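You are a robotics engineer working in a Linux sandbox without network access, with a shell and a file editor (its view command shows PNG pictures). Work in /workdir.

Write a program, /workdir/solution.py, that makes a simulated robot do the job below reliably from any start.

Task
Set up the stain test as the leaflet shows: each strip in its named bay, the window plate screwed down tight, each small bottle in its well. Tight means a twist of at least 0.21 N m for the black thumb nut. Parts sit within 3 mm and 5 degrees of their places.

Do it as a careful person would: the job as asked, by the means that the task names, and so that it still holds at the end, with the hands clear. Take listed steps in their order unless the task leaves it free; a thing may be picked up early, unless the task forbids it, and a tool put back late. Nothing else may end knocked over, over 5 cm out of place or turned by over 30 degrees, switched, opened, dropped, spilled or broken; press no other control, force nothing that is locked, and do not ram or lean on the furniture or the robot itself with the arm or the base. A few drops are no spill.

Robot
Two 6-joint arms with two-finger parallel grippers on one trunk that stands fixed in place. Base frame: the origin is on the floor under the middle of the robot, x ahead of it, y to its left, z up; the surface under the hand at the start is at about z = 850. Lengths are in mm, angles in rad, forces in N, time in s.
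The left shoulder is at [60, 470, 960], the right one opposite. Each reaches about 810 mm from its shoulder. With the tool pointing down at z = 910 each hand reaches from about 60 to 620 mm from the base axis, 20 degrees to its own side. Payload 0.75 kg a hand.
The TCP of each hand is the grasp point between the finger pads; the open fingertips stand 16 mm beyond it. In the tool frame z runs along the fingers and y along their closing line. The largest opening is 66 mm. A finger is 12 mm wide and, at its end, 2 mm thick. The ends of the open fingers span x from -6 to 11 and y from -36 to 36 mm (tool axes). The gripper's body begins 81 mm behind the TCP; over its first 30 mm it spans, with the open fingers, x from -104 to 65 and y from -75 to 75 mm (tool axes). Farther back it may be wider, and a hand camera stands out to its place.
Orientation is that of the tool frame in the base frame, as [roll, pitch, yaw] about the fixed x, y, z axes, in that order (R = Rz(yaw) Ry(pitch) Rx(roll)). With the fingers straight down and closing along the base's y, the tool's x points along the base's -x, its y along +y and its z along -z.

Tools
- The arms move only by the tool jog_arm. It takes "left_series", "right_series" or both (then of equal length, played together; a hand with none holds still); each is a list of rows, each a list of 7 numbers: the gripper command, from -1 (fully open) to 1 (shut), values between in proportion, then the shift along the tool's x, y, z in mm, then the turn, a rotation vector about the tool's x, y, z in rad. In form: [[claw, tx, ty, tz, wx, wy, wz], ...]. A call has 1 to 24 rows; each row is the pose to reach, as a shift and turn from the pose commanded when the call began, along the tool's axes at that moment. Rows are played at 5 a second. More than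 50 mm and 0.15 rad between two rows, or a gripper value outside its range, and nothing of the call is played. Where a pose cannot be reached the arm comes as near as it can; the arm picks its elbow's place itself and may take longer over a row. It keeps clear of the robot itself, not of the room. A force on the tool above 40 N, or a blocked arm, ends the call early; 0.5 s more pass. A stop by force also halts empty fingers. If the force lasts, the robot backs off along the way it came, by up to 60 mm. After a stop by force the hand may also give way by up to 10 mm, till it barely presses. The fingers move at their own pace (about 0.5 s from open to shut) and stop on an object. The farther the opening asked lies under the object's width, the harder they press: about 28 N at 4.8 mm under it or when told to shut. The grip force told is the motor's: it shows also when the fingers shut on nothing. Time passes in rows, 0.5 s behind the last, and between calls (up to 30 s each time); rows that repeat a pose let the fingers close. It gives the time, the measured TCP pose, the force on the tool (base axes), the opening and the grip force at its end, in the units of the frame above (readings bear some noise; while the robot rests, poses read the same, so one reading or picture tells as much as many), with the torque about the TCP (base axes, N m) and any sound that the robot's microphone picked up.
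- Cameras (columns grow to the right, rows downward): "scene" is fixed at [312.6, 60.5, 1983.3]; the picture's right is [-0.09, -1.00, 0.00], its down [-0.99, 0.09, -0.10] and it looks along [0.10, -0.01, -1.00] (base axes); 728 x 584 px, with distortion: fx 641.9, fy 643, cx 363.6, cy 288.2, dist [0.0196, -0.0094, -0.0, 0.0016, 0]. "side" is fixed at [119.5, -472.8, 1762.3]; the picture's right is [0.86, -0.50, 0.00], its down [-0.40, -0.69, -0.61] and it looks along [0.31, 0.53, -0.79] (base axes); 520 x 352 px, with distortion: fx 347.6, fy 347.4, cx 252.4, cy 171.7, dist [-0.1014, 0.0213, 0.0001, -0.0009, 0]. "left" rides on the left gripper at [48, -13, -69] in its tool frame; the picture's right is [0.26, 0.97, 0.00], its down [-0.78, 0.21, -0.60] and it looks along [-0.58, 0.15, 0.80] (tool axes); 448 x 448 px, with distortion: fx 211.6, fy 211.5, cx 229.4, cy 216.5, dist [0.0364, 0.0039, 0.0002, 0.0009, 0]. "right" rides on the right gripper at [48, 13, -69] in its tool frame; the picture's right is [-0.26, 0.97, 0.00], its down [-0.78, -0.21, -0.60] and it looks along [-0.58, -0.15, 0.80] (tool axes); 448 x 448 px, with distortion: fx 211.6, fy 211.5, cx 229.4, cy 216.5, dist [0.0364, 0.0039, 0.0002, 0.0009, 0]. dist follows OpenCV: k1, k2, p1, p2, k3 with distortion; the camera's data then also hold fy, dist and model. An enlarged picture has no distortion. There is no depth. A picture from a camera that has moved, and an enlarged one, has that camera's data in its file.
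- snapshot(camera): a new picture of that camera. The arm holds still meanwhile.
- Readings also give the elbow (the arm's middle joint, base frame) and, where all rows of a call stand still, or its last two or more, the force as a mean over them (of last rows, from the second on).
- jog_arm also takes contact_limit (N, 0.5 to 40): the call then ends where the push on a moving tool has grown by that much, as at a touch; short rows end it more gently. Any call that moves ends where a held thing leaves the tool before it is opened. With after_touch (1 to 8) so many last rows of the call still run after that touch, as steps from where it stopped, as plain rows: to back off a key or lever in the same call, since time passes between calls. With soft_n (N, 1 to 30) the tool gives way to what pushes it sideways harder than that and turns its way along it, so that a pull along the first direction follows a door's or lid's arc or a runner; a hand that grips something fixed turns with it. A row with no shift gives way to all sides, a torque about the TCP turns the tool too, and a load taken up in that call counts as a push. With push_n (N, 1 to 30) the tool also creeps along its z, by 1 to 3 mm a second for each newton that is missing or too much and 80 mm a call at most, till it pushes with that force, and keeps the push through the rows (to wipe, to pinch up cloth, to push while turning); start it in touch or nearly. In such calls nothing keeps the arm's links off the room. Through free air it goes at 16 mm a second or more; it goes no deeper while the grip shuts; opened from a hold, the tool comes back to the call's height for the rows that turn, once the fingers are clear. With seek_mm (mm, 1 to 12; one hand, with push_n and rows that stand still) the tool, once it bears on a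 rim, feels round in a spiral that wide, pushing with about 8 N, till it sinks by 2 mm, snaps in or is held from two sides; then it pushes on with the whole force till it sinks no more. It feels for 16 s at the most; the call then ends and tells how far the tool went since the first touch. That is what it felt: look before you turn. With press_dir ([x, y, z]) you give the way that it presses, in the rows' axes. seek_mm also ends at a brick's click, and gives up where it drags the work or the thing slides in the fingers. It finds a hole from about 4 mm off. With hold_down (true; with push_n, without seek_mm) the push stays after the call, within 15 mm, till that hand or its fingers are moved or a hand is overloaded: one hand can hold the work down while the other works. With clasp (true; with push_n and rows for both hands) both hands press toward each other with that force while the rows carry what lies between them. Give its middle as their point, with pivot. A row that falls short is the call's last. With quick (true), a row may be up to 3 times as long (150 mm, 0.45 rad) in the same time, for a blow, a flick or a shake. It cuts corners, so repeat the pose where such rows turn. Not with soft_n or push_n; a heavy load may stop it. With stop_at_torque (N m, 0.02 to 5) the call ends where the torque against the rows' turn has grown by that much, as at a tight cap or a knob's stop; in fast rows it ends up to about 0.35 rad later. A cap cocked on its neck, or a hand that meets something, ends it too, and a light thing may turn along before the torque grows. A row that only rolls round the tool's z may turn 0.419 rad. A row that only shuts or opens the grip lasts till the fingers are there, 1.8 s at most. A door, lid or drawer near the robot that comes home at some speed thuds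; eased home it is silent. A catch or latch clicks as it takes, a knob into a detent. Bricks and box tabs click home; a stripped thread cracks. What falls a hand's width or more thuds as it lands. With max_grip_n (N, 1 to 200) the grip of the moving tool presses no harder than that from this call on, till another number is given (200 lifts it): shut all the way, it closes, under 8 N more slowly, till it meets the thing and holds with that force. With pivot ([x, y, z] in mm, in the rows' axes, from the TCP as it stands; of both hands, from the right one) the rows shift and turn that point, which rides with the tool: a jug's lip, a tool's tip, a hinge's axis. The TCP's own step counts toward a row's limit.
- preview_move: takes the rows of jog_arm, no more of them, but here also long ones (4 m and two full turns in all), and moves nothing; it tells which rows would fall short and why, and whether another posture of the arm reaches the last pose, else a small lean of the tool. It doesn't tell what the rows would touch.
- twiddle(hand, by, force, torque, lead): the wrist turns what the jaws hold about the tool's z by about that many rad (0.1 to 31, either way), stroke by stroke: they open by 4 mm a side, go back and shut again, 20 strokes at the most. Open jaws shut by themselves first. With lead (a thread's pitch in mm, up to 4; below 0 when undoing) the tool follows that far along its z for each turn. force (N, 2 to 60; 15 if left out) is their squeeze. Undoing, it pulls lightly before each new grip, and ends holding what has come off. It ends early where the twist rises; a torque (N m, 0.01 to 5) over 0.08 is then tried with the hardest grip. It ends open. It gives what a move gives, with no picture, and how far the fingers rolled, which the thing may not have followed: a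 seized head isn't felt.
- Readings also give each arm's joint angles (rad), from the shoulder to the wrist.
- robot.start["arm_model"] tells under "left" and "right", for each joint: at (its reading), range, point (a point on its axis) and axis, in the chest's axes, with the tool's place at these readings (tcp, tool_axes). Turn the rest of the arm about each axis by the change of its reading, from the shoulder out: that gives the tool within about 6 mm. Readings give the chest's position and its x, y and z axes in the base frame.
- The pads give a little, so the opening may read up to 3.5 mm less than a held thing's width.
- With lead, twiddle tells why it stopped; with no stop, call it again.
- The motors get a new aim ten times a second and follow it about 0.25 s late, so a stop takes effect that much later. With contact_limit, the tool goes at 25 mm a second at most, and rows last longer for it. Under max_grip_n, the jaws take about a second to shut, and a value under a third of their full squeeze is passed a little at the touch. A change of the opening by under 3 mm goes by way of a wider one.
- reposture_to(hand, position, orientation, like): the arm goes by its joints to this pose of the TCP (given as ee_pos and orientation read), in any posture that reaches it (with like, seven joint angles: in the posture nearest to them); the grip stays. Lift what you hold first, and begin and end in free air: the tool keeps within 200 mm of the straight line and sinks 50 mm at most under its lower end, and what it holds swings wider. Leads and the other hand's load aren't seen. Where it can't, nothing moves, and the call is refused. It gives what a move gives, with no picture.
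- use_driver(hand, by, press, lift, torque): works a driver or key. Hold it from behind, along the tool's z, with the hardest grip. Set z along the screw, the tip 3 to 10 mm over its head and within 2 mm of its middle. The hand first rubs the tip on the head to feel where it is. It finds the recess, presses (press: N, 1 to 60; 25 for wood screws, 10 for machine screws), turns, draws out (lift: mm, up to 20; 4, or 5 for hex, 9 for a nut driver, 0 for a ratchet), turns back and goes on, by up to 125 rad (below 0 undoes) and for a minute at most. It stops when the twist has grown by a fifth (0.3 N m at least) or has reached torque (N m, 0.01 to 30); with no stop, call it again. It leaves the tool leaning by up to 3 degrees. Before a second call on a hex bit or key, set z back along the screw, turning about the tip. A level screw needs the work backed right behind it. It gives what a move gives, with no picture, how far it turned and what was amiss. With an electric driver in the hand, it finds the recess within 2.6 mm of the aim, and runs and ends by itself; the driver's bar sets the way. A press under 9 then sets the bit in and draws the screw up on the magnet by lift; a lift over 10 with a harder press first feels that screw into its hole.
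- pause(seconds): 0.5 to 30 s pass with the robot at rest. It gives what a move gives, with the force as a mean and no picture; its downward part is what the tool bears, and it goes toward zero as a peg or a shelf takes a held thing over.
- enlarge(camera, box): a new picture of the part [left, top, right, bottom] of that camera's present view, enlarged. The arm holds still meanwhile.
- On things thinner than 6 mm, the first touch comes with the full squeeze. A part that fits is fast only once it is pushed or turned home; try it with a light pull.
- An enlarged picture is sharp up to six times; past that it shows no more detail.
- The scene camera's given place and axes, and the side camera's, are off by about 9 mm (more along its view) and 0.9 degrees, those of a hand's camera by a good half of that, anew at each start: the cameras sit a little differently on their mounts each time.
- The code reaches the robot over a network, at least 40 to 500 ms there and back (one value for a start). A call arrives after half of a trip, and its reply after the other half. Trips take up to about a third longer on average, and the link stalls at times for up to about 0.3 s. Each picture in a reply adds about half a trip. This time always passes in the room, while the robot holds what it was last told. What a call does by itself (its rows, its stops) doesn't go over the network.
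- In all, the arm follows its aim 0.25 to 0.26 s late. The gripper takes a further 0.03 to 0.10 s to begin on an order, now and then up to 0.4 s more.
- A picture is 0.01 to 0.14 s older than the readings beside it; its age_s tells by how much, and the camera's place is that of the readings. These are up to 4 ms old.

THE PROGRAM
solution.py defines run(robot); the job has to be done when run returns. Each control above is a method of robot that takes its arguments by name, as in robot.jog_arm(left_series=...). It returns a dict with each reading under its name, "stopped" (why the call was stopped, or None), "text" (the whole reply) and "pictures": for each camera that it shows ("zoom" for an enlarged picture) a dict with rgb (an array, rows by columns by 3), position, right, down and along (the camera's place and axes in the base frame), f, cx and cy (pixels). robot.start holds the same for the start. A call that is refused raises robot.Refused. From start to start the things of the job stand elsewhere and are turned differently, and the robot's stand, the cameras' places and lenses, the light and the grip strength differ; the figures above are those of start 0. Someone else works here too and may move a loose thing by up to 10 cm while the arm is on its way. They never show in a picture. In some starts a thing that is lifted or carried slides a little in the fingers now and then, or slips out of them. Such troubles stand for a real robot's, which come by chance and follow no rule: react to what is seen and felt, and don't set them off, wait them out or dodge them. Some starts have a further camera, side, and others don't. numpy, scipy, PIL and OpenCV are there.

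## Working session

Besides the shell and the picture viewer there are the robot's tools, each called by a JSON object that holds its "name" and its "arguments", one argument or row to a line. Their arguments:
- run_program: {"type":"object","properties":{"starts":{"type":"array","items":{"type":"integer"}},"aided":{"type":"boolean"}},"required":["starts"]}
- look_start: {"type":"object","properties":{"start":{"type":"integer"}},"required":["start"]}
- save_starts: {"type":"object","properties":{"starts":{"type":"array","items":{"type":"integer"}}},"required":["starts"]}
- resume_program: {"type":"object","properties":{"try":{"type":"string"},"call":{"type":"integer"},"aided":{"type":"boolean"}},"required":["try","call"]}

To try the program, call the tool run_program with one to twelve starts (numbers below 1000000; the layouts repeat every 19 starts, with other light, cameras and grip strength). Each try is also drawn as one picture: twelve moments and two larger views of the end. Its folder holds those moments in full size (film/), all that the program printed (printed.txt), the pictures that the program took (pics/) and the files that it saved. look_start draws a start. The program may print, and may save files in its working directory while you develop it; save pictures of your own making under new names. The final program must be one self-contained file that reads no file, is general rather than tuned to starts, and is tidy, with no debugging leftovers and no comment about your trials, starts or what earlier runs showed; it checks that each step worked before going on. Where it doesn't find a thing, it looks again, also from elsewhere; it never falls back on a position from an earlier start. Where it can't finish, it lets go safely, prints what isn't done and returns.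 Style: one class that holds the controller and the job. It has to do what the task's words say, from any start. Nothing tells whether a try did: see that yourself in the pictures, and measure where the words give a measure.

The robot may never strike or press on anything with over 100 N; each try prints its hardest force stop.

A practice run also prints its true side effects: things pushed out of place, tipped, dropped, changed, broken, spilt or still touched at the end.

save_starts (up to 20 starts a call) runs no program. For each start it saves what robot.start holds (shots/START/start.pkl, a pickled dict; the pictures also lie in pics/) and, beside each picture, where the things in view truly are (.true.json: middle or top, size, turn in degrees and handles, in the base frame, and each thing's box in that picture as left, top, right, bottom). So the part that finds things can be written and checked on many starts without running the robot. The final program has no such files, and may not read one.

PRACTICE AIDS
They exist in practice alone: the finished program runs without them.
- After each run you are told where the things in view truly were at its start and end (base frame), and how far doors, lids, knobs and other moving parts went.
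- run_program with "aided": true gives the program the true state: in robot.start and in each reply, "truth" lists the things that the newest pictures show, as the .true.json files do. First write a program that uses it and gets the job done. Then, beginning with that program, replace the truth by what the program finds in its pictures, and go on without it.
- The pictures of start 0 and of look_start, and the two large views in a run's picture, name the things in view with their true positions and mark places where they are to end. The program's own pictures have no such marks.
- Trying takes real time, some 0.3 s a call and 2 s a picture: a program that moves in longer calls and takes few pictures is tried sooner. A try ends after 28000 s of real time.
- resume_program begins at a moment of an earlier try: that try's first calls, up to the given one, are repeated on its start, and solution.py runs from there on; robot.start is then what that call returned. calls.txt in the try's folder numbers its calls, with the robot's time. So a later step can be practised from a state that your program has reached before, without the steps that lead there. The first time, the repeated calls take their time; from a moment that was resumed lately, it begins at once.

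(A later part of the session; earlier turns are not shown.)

View /workdir/v/a.png

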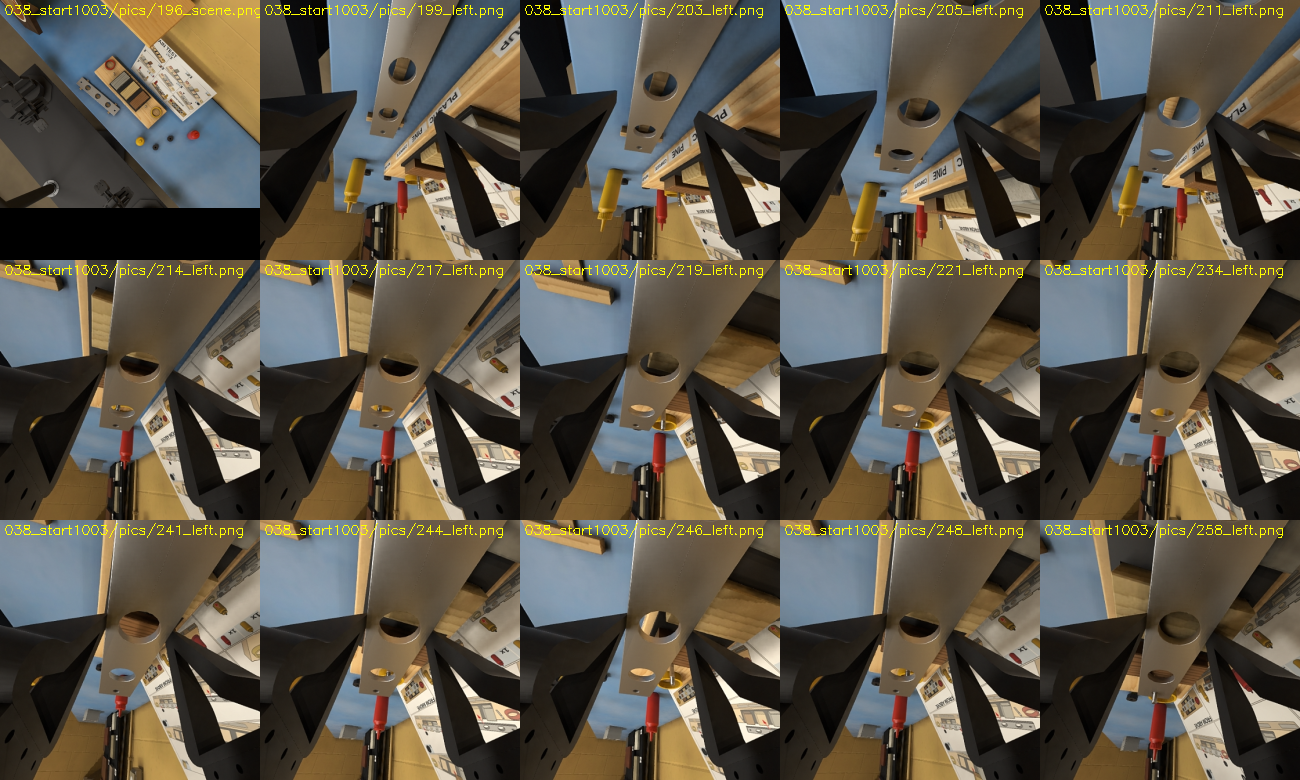

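```bash
cd /workdir; wc -l src/*.py; cat src/h2_see.py
```

```text
   117 src/a_geom.py
   101 src/b_shape.py
   240 src/c_vision.py
   102 src/d_arm.py
   197 src/e_things.py
   120 src/f_room.py
   118 src/g_survey.py
    85 src/h0_head.py
   162 src/h1_move.py
   305 src/h2_see.py
   103 src/h3_plan.py
   274 src/h4_carry.py
    91 src/h5_screw.py
    77 src/h6_job.py
   178 src/z_wrap.py
  2270 total
    # ------------------------------------------------------------ seeing

    def backdrop(self, *but):
        """The bodies that may hide a thing or lie behind it in a picture."""
        return [(t.shape, self.pose_of(t)) for t in self.known(*but)] + self.bench[:1]

    def snapshot(self, camera):
        view = make_view(self.call("snapshot", camera=camera)["pictures"][camera])
        view.camera = camera
        return view

    def hand_view(self, arm):
        """A picture from the hand at rest. The arm's local errors grow unsure with the way gone since the last one."""
        for _ in range(4):
            view, q = self.snapshot(arm.hand), self.joints(arm.hand)
            if norm((forward(arm.hand, q) @ arm.given_mount - view.pose)[:3, 3]) < 1.2:
                break
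            self.call("pause", seconds=0.6)
        keep, scale = np.exp(-np.abs((q - arm.seen_at) * LEVERS).sum() / 800), np.ones(30)
        scale[LOCAL], arm.seen_at = keep, q
        arm.errors, arm.cov = arm.errors * scale, arm.cov * np.outer(scale, scale)
        arm.cov[LOCAL, LOCAL] += np.diag(ERROR_SPREAD[LOCAL] ** 2) * (1.05 - keep ** 2)
        view.pose, view.riders = self.tool(arm) @ arm.mount, [(finger_shape(self.opening(arm)), inv(arm.mount))]
        return view

    def relocate(self, thing, pose):
        if thing is self.plank:
            for part in self.loose:
                if part.mounted:
                    part.pose = pose @ inv(thing.pose) @ part.pose
        thing.pose = pose

    def observe(self, arm, view, thing, cov):
        """Fits a thing in the hand's picture, and shares what is amiss between its pose and the arm's errors."""
        T, centre = self.tool(arm), thing.pose[:3, 3]
        J = move_twist(T[:3, 3], centre) @ error_effects(arm, self.joints(arm.hand))
        both = cov + J @ arm.cov @ J.T
        parts = [thing] + [strip for strip in self.strips if strip.mounted and thing is self.plank]
        found = fit([view], [(part.shape, part.pose) for part in parts], self.backdrop(*parts), centre, both)
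        if found.share < 0.55 or found.count < 15:
            return False
        gain, seen = arm.cov @ J.T @ inv(both), inv(found.D @ thing.pose) @ T
        arm.errors, arm.cov = arm.errors - gain @ found.twist, arm.cov - gain @ (both - found.cov) @ gain.T
        self.relocate(thing, motion(cov @ inv(both) @ found.twist, centre) @ thing.pose)
        arm.errors[LOCAL] += gap(self.tool(arm), thing.pose @ seen)
        view.pose = self.tool(arm) @ arm.mount
        return True

    def see_plank(self, arm):
        """Takes a picture from the hand and fits the plank in it, unless little of the plank is in sight."""
        view = self.hand_view(arm)
        view.sight = len(outline_samples(view, [(self.plank.shape, self.plank.pose)], self.backdrop(self.plank)).points)
        if not self.observe(arm, view, self.plank, STANDING) and view.sight > 40:
            if not self.observe(arm, view, self.plank, 400 * STANDING):
                raise Setback("the plank is not where it was")
        return view

    def see_load(self, arm, view):
        """Measures how the load lies between the pads, where it can only slide and pivot; small moves are likelier."""
        thing, T, best, most = arm.load, self.tool(arm), None, 0.45
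        pose, pads = T @ arm.in_hand, apply(T, [4.8, 0, 8])
        guesses = [(0, 0, 0.4, 0), (0, 0, 2, 0.08), (0, 0, 7, 0.15)]
        guesses += [(slide, 0, 4, 0.15) for slide in np.arange(9, apply(pose, thing.corners)[:, 2].max() - pads[2], 9)]
        guesses += [(0, pivot * side, 5, 0.2) for pivot in (15, 30, 45, 60) for side in (1, -1)]
        for slide, pivot, mm, handicap in guesses:
            if most > min(0.8, 0.95 - handicap):
                break
            guess = motion(np.r_[-slide * UP, pivot * DEG * T[:3, 1]], pads) @ pose
            found = fit([view], [(thing.shape, guess)], self.backdrop(thing), pads,
                        turned(spread([mm, 0.25, mm], [0.25, 1.6 * mm, 0.15]), T[:3, :3]), tries=2)
            if found.share - handicap > most:
                best, most = found.D @ guess, found.share - handicap
        if best is not None:
            arm.in_hand = inv(T) @ best
        return best is not None

    def look_at(self, arm, target, distance, turn=0.0, sight=(0, 0, 1)):
        """Brings target into the hand camera's line of sight, at least that far off, the hand turned by about turn."""
        away, arm.grip = target - SHOULDER[arm.hand], grip_for(OPENING)
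        ways = np.array(list(product(np.arange(-45, 46, 15), np.arange(-20, 41, 10)))) * DEG
        heading = np.arctan2(away[1], away[0])
        T = np.array([frame(rot_z(heading + yaw) @ rot([0, -lean, 0]) @ DOWN) for yaw, lean in ways])
        for distance in np.arange(distance, 450, 40):
            poses = shifted(T, target - T[:, :3, :3] @ apply(arm.mount, distance * unit(sight)))
            cost = strain(arm, poses) + crowding(arm, poses, OPENING, self.obstacles(arm, margin=distance / 10), [0])
            if np.isfinite(cost.min()):
                return self.travel(arm, motor_angles(arm, poses[(cost + ((ways[:, 0] - turn) / 0.3) ** 2).argmin()]))
        raise Blocked(f"the {arm.hand} hand can't get a view")

    def see_fingers(self, arm):
        """Learns from the fingers in its picture where the hand's camera really sits."""
        self.call("pause", seconds=1.0)
        view, fingers = self.snapshot(arm.hand), finger_shape(self.opening(arm))
        given, best, most = inv(forward(arm.hand, self.joints(arm.hand))) @ view.pose, None, 0.75
        for depth in (0, 6, -6, 12, -12, 18, -18):
            view.pose = given @ flat(0, 0, depth)
            found = fit([view], [(fingers, np.eye(4))], [], view.pose[:3, 3], spread(4.5, 0.35))
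            if found.share > most:
                best, most = inv(found.D) @ view.pose, found.share
            if most > 0.9:
                break
        if best is None:
            raise Setback(f"the {arm.hand} camera does not show the fingers clearly")
        arm.given_mount, arm.mount = given, best

    def calibrate(self, arm):
        """Learns an arm's errors from three looks at the plank."""
        for y, distance, turn in ((110, 320, self.random.uniform(-0.2, 0.2)), (60, 230, 0.6), (130, 190, -0.6)):
            self.look_at(arm, apply(self.plank.pose, [0, SIDE[arm.hand] * y, PLANK_TOP]), distance, turn)
            if arm.given_mount is None:
                self.see_fingers(arm)
            self.see_plank(arm)
        arm.calibrated = True
        self.park(arm)

    def guesses(self, view, tint, thing, others):
        """Poses at which a view may show a thing, each with a handicap: where it last was, and where its colour is."""
        if thing.pose is not None:
            yield thing.pose, 0
        marks = marks_of(tint, thing.material)
        if thing is self.plank:
            marks = np.max([marks, marks_of(tint, "red"), marks_of(tint, "yellow"), 0.6 * marks_of(tint, "black")], 0)
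        else:
            marks = marks * ~covered(view, others)
        part = thing.shape[0]
        z = TABLE + self.rest.size[2] * (thing is self.plate)
        heights = z + part.centre[2] + np.array([0, part.half[2]])
        places = footprints(view, marks, 2 * part.half[:2], heights, table_top(self.bare))
        for score, x, y, yaw in places:
            yield flat(x, y, z, wrap(yaw, np.pi)), 0.4 * (places[0][0] - score) + 0.15 * (thing.pose is not None)

    def search(self, view, tint, thing, others):
        """The pose that best explains a thing's colour and outline in a view, or None."""
        is_plank, best, most = thing is self.plank, None, 0.55
        cov = spread([6, 6, 15], [0.7, 0.7, 4]) if is_plank else spread([5, 5, 0.1], [0.1, 0.1, 6])
        for pose, handicap in self.guesses(view, tint, thing, others):
            found = fit([view], [(thing.shape, pose)], others, pose[:3, 3], cov, tries=2)
            if found.share - handicap > most and (is_plank or overlap(thing, found.D @ pose, [self.plank]) < 0.12):
                best, most = found.D @ pose, found.share - handicap
            if most > 0.82 and (pose is thing.pose or not is_plank):
                break
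        return best

    def fixed_view(self, camera):
        """A picture from a fixed camera, and its tints. The plank tells the first time where the camera really sits."""
        view = self.snapshot(camera)
        view.pose, tint = self.camera_fixes.get(camera, np.eye(4)) @ view.pose, tints(view)
        if self.bare is None:
            self.bare = bare_table(view, tint)
        if camera not in self.camera_fixes:
            seen = self.search(view, tint, self.plank, [])
            if seen is None:
                raise Setback(f"the {camera} camera does not show the plank")
            if self.plank.pose is None:
                self.plank.pose = flat(*seen[:2, 3], TABLE, yaw_of(seen))
            self.camera_fixes[camera] = self.plank.pose @ inv(seen)
            view.pose = self.camera_fixes[camera] @ view.pose
        if not self.bench:
            self.bench = bench(self.plank.pose, leaflet_offset(view, tint, self.plank.pose))
        return view, tint

    def other_views(self):
        """Further pictures of the table: from the side, if there is such a camera, and from the hands."""
        if "side" in self.robot.start["pictures"]:
            yield self.fixed_view("side")
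        for arm in self.arms:
            for x, y in ((-60, 130), (-60, 400), (100, 350)):
                self.look_at(arm, apply(self.plank.pose, [x, SIDE[arm.hand] * y, 0]), 370)
                view = self.hand_view(arm)
                yield view, tints(view)
            self.park(arm)

    def survey(self):
        """Parks the arms, and finds the plank and every thing that can still move."""
        for arm in self.arms:
            self.park(arm)
        view, tint = self.fixed_view("scene")
        self.bare = bare_table(view, tint)
        seen = self.search(view, tint, self.plank, [(t.shape, t.pose) for t in self.loose if t.mounted])
        if seen is not None:
            if norm((seen - self.plank.pose)[:2, 3]) + 200 * abs(yaw_of(seen @ inv(self.plank.pose))) > 9:
                self.relocate(self.plank, flat(*seen[:2, 3], TABLE, yaw_of(seen)))
        for thing in self.loose:
            if not thing.mounted and not thing.doubtful:
                self.find(view, tint, thing)
        if self.rest.pose is not None and (self.plate.doubtful or norm((self.plate.pose - self.rest.pose)[:3, 3]) > 15):
            self.find_rest(view, tint)
        if not all(arm.calibrated for arm in self.arms):
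            return
        for thing in sorted(self.loose, key=lambda thing: thing.mounted):
            if thing.doubtful or (thing.mounted and not self.stays_put(view, thing)):
                self.in_order = False
                self.track_down(thing, view, tint)
        if self.in_order:
            self.orderly_sight = view
            for thing in self.loose:
                thing.orderly_pose = thing.pose

    def find(self, view, tint, thing):
        """Finds a thing where it was, or standing elsewhere on the table."""
        thing.pose = self.search(view, tint, thing, self.backdrop(thing))
        thing.doubtful = thing.pose is None
        if thing is self.plate and not thing.doubtful and abs(thing.pose[2, 3] - TABLE - self.rest.size[2]) < 1:
            self.rest.pose = shifted(thing.pose, -self.rest.size[2] * UP)

    def note_rest(self):
        """Notes where the plate rest belongs, before the hands first come near enough to shift it."""
        if self.rest.place is None and self.rest.pose is not None:
            self.rest.place = inv(self.plank.pose) @ self.rest.pose

    def find_rest(self, view, tint):
        """Finds the plate rest once the plate is off it, and notes whether it is still about where it belongs."""
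        if (seen := self.search(view, tint, self.rest, self.backdrop(self.rest))) is not None:
            self.rest.pose = seen
        if self.rest.place is not None:
            off = inv(self.plank.pose @ self.rest.place) @ self.rest.pose
            self.rest.mounted = norm(off[:2, 3]) < 33 and abs(wrap(yaw_of(off), np.pi)) < 20 * DEG

    def stays_put(self, view, thing):
        """Whether a mounted thing is held in its place, or else is still seen there."""
        under_plate = thing.material in BAYS and self.plate.mounted
        under_nut = thing is self.plate and any(nut.mounted for nut in self.nuts)
        if under_plate or under_nut or thing.turns > 1:
            return True
        cov = spread([2, 2, 0.1], 0.5)
        return fit([view], [(thing.shape, thing.pose)], self.backdrop(thing), thing.pose[:3, 3], cov).share > 0.4

    def lying_guesses(self, view, marks, thing):
        """Poses in which a thing may have come to lie where a view shows marks, the best marked first."""
        others, guesses = self.known(thing), []
        for rest in thing.rests:
            size, height = np.ptp(apply(rest, thing.shape[0].corners), axis=0), TABLE + apply(rest, thing.centre)[2]
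            for _, x, y, yaw in footprints(view, marks, size[:2], [height, height + size[2] / 2], table_top(self.bare)):
                sight = (view.pose[:3, 3] - [x, y, height]) / (view.pose[2, 3] - height)
                for turn, level in product(np.arange(0, 360, 180 if size.max() > 40 else 45) * DEG, (None, 0, 60)):
                    pose = lying = flat(x, y, TABLE, yaw + turn) @ rest
                    for _ in range(0 if level is None else 2):
                        lying = fallen(thing, shifted(pose, level * sight), others)
                        level = apply(lying, thing.centre)[2] - height
                    if overlap(thing, lying, others) < 0.15 and not any(alike(thing, lying, old) for old in guesses):
                        guesses.append(lying)
        return sorted(guesses, key=lambda pose: -coverage(view, marks, thing, pose))

    def look_round(self, target):
        """Two pictures of a place from different sides, clear of the fingers, by the nearer hand that can get them."""
        views = []
        for arm in sorted(self.arms, key=lambda arm: norm(SHOULDER[arm.hand] - target)):
            for turn in (0.7, -0.7)[len(views):]:
                with suppress(Blocked):
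                    self.look_at(arm, target, 200, turn, sight=(0, -0.45, 1))
                    views.append(self.hand_view(arm))
                    self.observe(arm, views[-1], self.plank, 4 * STANDING)
            self.park(arm)
        return views

    def best_pose(self, thing, guesses, views, view, marks):
        """The score and the pose, near one of the guesses, that close views and marks in a far one bear out best."""
        others, backdrop = self.known(thing), self.backdrop(thing)

        def judged(pose, cov, bonus=0.0):
            found = fit(views + [view], [(thing.shape, pose)], backdrop, apply(pose, thing.centre), cov, tries=2)
            pose, edges = found.D @ pose, found.count / (found.count / max(found.share, 0.01) + 40)
            unlikely = 1.5 * overlap(thing, pose, others) + max(heights_over(thing, pose, others).min() - 3, 0) / 30
            return edges + coverage(view, marks, thing, pose) / 2 - unlikely + bonus, pose

        ranked = [judged(pose, spread([6, 6, 1], [0.7, 0.7, 10]), 0.05) for pose in guesses]
        for i in range(120):
            ranked.sort(key=lambda result: -result[0])
            if ranked[0][0] > 1.3 - i / 500:
                break
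            pose, draw = ranked[min(i % 3 * i % 5, len(ranked) - 1)][1], self.random.normal(size=7)
            centre = apply(pose, thing.centre)
            loose_way = (15 * unit(view.pose[:3, 3] - centre), thing.size[0] / 6 * pose[:3, 0])[i % 7 > 4]
            pose = motion(draw[:6] * [3, 3, 3, 0.2, 0.2, 0.1] + np.r_[draw[6] * loose_way, 0, 0, 0], centre) @ pose
            ranked.append(judged(fallen(thing, pose, others) if i % 2 else pose, spread(7, 10)))
        return max(ranked, key=lambda result: result[0])

    def traces(self, view, tint, thing):
        """Marks of where a thing may lie: its colour; over other things, what has changed since all was in order."""
        marks, before = marks_of(tint, thing.material), self.orderly_sight
        if before is None or view.camera != before.camera:
            return marks * ~covered(view, self.backdrop())
        changes = np.clip(np.abs(view.smooth - before.smooth).max(-1) / 16 - 0.5, 0, 1)
        was_there = ndimage.binary_dilation(covered(view, [(thing.shape, thing.orderly_pose)]), iterations=2)
        on_table = np.maximum(marks, 0.8 * changes * ~looks_bare(tint))
        return np.where(was_there, marks, np.where(covered(view, self.backdrop()), changes, on_table))

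    def track_down(self, thing, view, tint):
        """Finds a thing that may lie anywhere and anyhow."""
        last, thing.pose, thing.mounted, thing.doubtful = thing.pose, None, False, True
        for view, tint in chain([(view, tint)], self.other_views()):
            marks = self.traces(view, tint, thing)
            guesses = self.lying_guesses(view, marks, thing) + [last] * (last is not None)
            results = [(0.8, None)]
            while guesses and coverage(view, marks, thing, guesses[0]) > 0.3:
                place = apply(guesses[0], thing.centre)
                near = np.array([norm(apply(pose, thing.centre) - place) < 60 for pose in guesses])
                there, guesses = list(compress(guesses, near)), list(compress(guesses, ~near))
                results.append(self.best_pose(thing, there, self.look_round(place), view, marks))
                if len(results) > 3 or results[-1][0] > 1.15:
                    break
            if (pose := max(results, key=lambda result: result[0])[1]) is not None:
                thing.doubtful = False
                return self.note_seat(thing, levelled(thing, pose))
        raise Setback(f"the {thing.name} is not to be seen")
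```

```bash
cd /workdir; cat src/g_survey.py src/h0_head.py
```

```text
# ---------------------------------------------------------------- finding things by their colour

# Against the table: log red over green, log blue over green and log green, then the tolerances of hue and of light.
TINTS = dict(plastic=(0.3, -0.32, 0.1, 0.13, 0.45), pine=(0.45, -0.64, 0.25, 0.14, 0.4),
             composite=(0.63, -0.68, -0.3, 0.14, 0.35), metal=(0.29, -0.29, 0.05, 0.17, 0.8),
             black=(0.28, -0.25, -1.05, 0.2, 0.55), red=(1.35, -0.48, -0.9, 0.55, 0.8),
             yellow=(0.5, -1.6, 0.05, 0.65, 0.8), wood=(0.48, -0.62, 0.35, 0.2, 0.6),
             paper=(0.25, -0.22, 0.9, 0.16, 0.5))
CELL = 3.0
TABLE_GRID = np.mgrid[170:860:CELL, -720:720:CELL].transpose(1, 2, 0)

GRID_VIEW = Record(pose=frame([[0, 1, 0], [1, 0, 0], [0, 0, -1]], [*TABLE_GRID[0, 0], 1e6]), f=1e6 / CELL,
                   centre=np.zeros(2), rgb=TABLE_GRID)


def table_grid(z):
    return np.dstack([TABLE_GRID, np.full(TABLE_GRID.shape[:2], z)])


def tints(view):
    """The colour of each pixel against that of the table near by."""
    light = np.log(view.smooth + 6)
    blueness = light[..., 2] - light[..., 0]
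    table = ((blueness > np.percentile(blueness, 95) - 0.22) & (view.smooth[..., 2] > 50)).astype(np.float32)
    near = lambda image: cv2.blur(cv2.blur(image, (61, 61)), (61, 61))
    overall = 0.01 * np.median(light[table > 0], 0)
    d = light - (near(light * table[..., None]) + overall) / (near(table)[..., None] + 0.01)
    return np.dstack([d[..., 0] - d[..., 1], d[..., 2] - d[..., 1], d[..., 1]]).astype(np.float32)


def marks_of(tint, material):
    """How much each pixel looks like a material, from 0 to 1."""
    *middle, hue, light = TINTS[material]
    return (1 / (1 + (((tint - middle) / [hue, hue, light]) ** 2).sum(-1) ** 3)).astype(np.float32)


def covered(view, bodies):
    """The pixels that bodies take up."""
    mask = np.zeros(view.rgb.shape[:2], np.uint8)
    for shape, pose in bodies:
        for part in shape:
            pixels, depth = project(view, apply(pose, part.corners))
            if depth.min() > 10:
                cv2.fillConvexPoly(mask, cv2.convexHull(pixels.round().astype(np.int32)), 1)
    return mask > 0


def coverage(view, marks, thing, pose):
    """How well a thing at a pose covers the marks in a view and leaves none beside it, up to 1."""
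    inside = covered(view, [(thing.shape, pose)])
    beside = (cv2.dilate(inside.astype(np.uint8), np.ones((11, 11))) > 0) & ~inside
    return marks[inside].mean() - marks[beside].mean() / 2 if inside.any() else 0.0


def marks_at(view, marks, points):
    pixels, depth = project(view, points)
    return sample(marks, pixels) * (in_view(view, pixels) & (depth > 0))


def footprints(view, marks, size, heights, table, count=4):
    """Where on the table a box of that size, reaching over heights, best covers the marks and leaves none beside it.

    Gives score, x, y and yaw for the best few places."""
    plan, reach = np.min([marks_at(view, marks, table_grid(z)) for z in heights], 0), int((norm(size) / 2 + 15) / CELL)
    cells = CELL * np.mgrid[-reach:reach + 1, -reach:reach + 1].transpose(1, 2, 0)
    yaws = np.linspace(0, np.pi, 1 + int(abs(size[0] - size[1]) / 30) * 4 + 12 * (abs(size[0] - size[1]) > 10), False)
    scores = []
    for yaw in yaws:
        beyond = (np.abs(cells @ rot_z(yaw)[:2, :2]) - np.divide(size, 2)).max(-1)
        inside, beside = beyond < -1.5, (beyond > 3) & (beyond < 14)
        kernel = (inside / inside.sum() - beside / beside.sum()).astype(np.float32)
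        scores.append(cv2.filter2D(plan, -1, kernel, borderType=cv2.BORDER_CONSTANT))
    best, yaw = np.max(scores, 0) * table, yaws[np.argmax(scores, 0)]
    peaks = np.argwhere((best == ndimage.maximum_filter(best, int(min(size) / CELL))) & (best > 0.2))
    return sorted(((best[i, j], *TABLE_GRID[i, j], yaw[i, j]) for i, j in peaks), reverse=True)[:count]


def looks_bare(tint):
    return tint[..., 1] - tint[..., 0] > -0.3


def bare_table(view, tint):
    """For each cell of the table's grid, how far the table is bare round it."""
    bare = looks_bare(tint).astype(np.float32)
    return CELL * ndimage.distance_transform_edt(np.pad(marks_at(view, bare, table_grid(TABLE)) > 0.5, 1))[1:-1, 1:-1]


def table_top(bare):
    """The cells of the grid that lie on the table, bare or not."""
    top = np.zeros(bare.shape, np.uint8)
    cv2.fillConvexPoly(top, cv2.convexHull(np.argwhere(bare > 15)[:, ::-1].astype(np.int32)), 1)
    return ndimage.binary_dilation(top, iterations=5)


def way_out(thing, bodies, bare):
    """The shifts, step by step, by which a thing slides past bodies to where the table is free round it, or None."""
    own, taken = covered(GRID_VIEW, [(thing.shape, thing.pose)]), covered(GRID_VIEW, bodies)
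    taken |= ~table_top(bare) | ((bare == 0) & ~ndimage.binary_dilation(own | taken, iterations=9))
    room, cells = CELL * ndimage.distance_transform_edt(~taken), np.argwhere(own)
    way, box = [cells.min(0)], own[ndimage.find_objects(own.astype(int))[0]].astype(np.float32)
    under = lambda image: cv2.filter2D(np.float32(image), -1, box, anchor=(0, 0), borderType=cv2.BORDER_REPLICATE)
    toll, clash = under(np.clip(1 - room / 9, 0, 1) ** 2) / 10, under(taken)
    toll[clash > clash[tuple(way[0])] + box.sum() / 5] = np.inf
    cost, steps = np.where(under(room < 21) < 0.5, 0, np.inf), np.hypot(*np.mgrid[-1:2, -1:2])
    for _ in range(110):
        cost = np.minimum(cost, ndimage.grey_erosion(cost, structure=-steps) + toll)
    while 0 < cost[tuple(way[-1])] < np.inf:
        round_about = np.pad(cost, 1, constant_values=np.inf)[way[-1][0]:, way[-1][1]:][:3, :3]
        way.append(way[-1] + np.unravel_index((round_about + np.where(steps, steps, np.inf)).argmin(), (3, 3)) - 1)
    return np.c_[CELL * (np.array(way) - way[0]), np.zeros(len(way))] if len(way) > 1 else None


def leaflet_offset(view, tint, plank_pose):
    """How far to the plank's left the middle of the leaflet stands."""
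    x, y = np.mgrid[115:175:4, -600:601:4]
    paper = marks_at(view, marks_of(tint, "paper"), apply(plank_pose, np.dstack([x, y, (x - 105) * 1.35]))).mean(0)
    return y[0, np.convolve(np.minimum(paper, 0.4), np.r_[-np.ones(8), np.ones(105), -np.ones(8)], "same").argmax()]

# ---------------------------------------------------------------- the controller and the job

# For each joint: half the band in which friction holds it, the least step worth making, the size of a free step
# (rad), its stiffness (N mm a rad) and how far a radian of it moves the hand (mm).
BAND = np.array([2.5, 19, 5, 1.5, 1.5, 1]) / 1000
SLACK = np.array([0.8, 2.5, 3, 1.5, 1.5, 2]) / 1000
EASE = np.array([10, 6, 8, 15, 15, 20]) / 1000
STIFFNESS = np.array([80, 100, 220, 12, 35, 10]) * 1000.0
LEVERS = np.array([650, 650, 500, 300, 300, 280])
PARKED = {hand: np.array([-1.6 * side, -0.47, 1.87, 0, 1.72, 0]) for hand, side in SIDE.items()}
PATIENCE = 4500.0
STANDING = spread([0.5, 0.5, 0.01], [0.01, 0.01, 0.15])


class Setback(Exception):
    """A step did not go as planned."""


class Blocked(Setback):
    """No arm can get at a thing."""


class StainTest:
    def __init__(self, robot):
        self.robot, self.reading = robot, robot.start
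        self.arms = [self.new_arm(hand) for hand in HANDS]
        self.plank, self.rest = make_thing("plank", plank_shape()), make_rest()
        self.plate, self.nuts = make_plate(), [make_nut(), make_nut()]
        self.strips = [make_strip(material) for material in BAYS]
        self.bottles = [make_bottle("ketchup", "red"), make_bottle("mustard", "yellow")]
        self.loose = [self.plate, *self.bottles, *self.strips, *self.nuts]
        self.bench, self.bare, self.camera_fixes, self.screwed_down = [], None, {}, False
        self.in_order, self.orderly_sight = True, None
        self.random = np.random.default_rng(0)

    def new_arm(self, hand):
        T = forward(hand, self.joints(hand))
        mount = inv(T) @ make_view(self.reading["pictures"][hand]).pose
        return Record(hand=hand, errors=np.zeros(30), cov=np.diag(ERROR_SPREAD ** 2), seen_at=self.joints(hand),
                      given_mount=None, mount=mount, aim=T, bias=np.array([0, -20, -2, 0, 0, 0]) / 1000,
                      grip=-1.0, load=None, in_hand=None, calibrated=False)

    # ------------------------------------------------------------ readings

    def call(self, name, **arguments):
        try:
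            reply = getattr(self.robot, name)(**arguments)
        except self.robot.Refused as refusal:
            raise Setback(f"the robot refused {name}: {refusal}") from None
        if "left_ee_pos" in reply:
            self.reading = reply
        for arm in self.arms:
            if arm.load and self.opening(arm) < 3:
                thing, arm.load = arm.load, None
                thing.doubtful = True
                raise Setback(f"the {thing.name} has slipped out of the fingers")
        return reply

    def joints(self, hand):
        """The motors' angles, from the tool's pose, which is read more finely than they are."""
        R = Rotation.from_euler("xyz", self.reading[hand + "_orientation"]).as_matrix()
        return inverse(hand, frame(R, self.reading[hand + "_ee_pos"]))

    def tool(self, arm):
        return true_tool(arm, self.joints(arm.hand))

    def opening(self, arm):
        return self.reading[arm.hand + "_gripper_width"]

    def lead(self, arm):
        """How far the joints' aims lie ahead of the joints."""
        return inverse(arm.hand, arm.aim) - self.joints(arm.hand)

    def holder(self, thing):
        return next((arm for arm in self.arms if arm.load is thing), None)

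    def pose_of(self, thing):
        arm = self.holder(thing)
        return self.tool(arm) @ arm.in_hand if arm else thing.pose

    def known(self, *but):
        things = [self.plank, self.rest, *self.loose]
        return [t for t in things if t.pose is not None and not any(t is other for other in but)]
```

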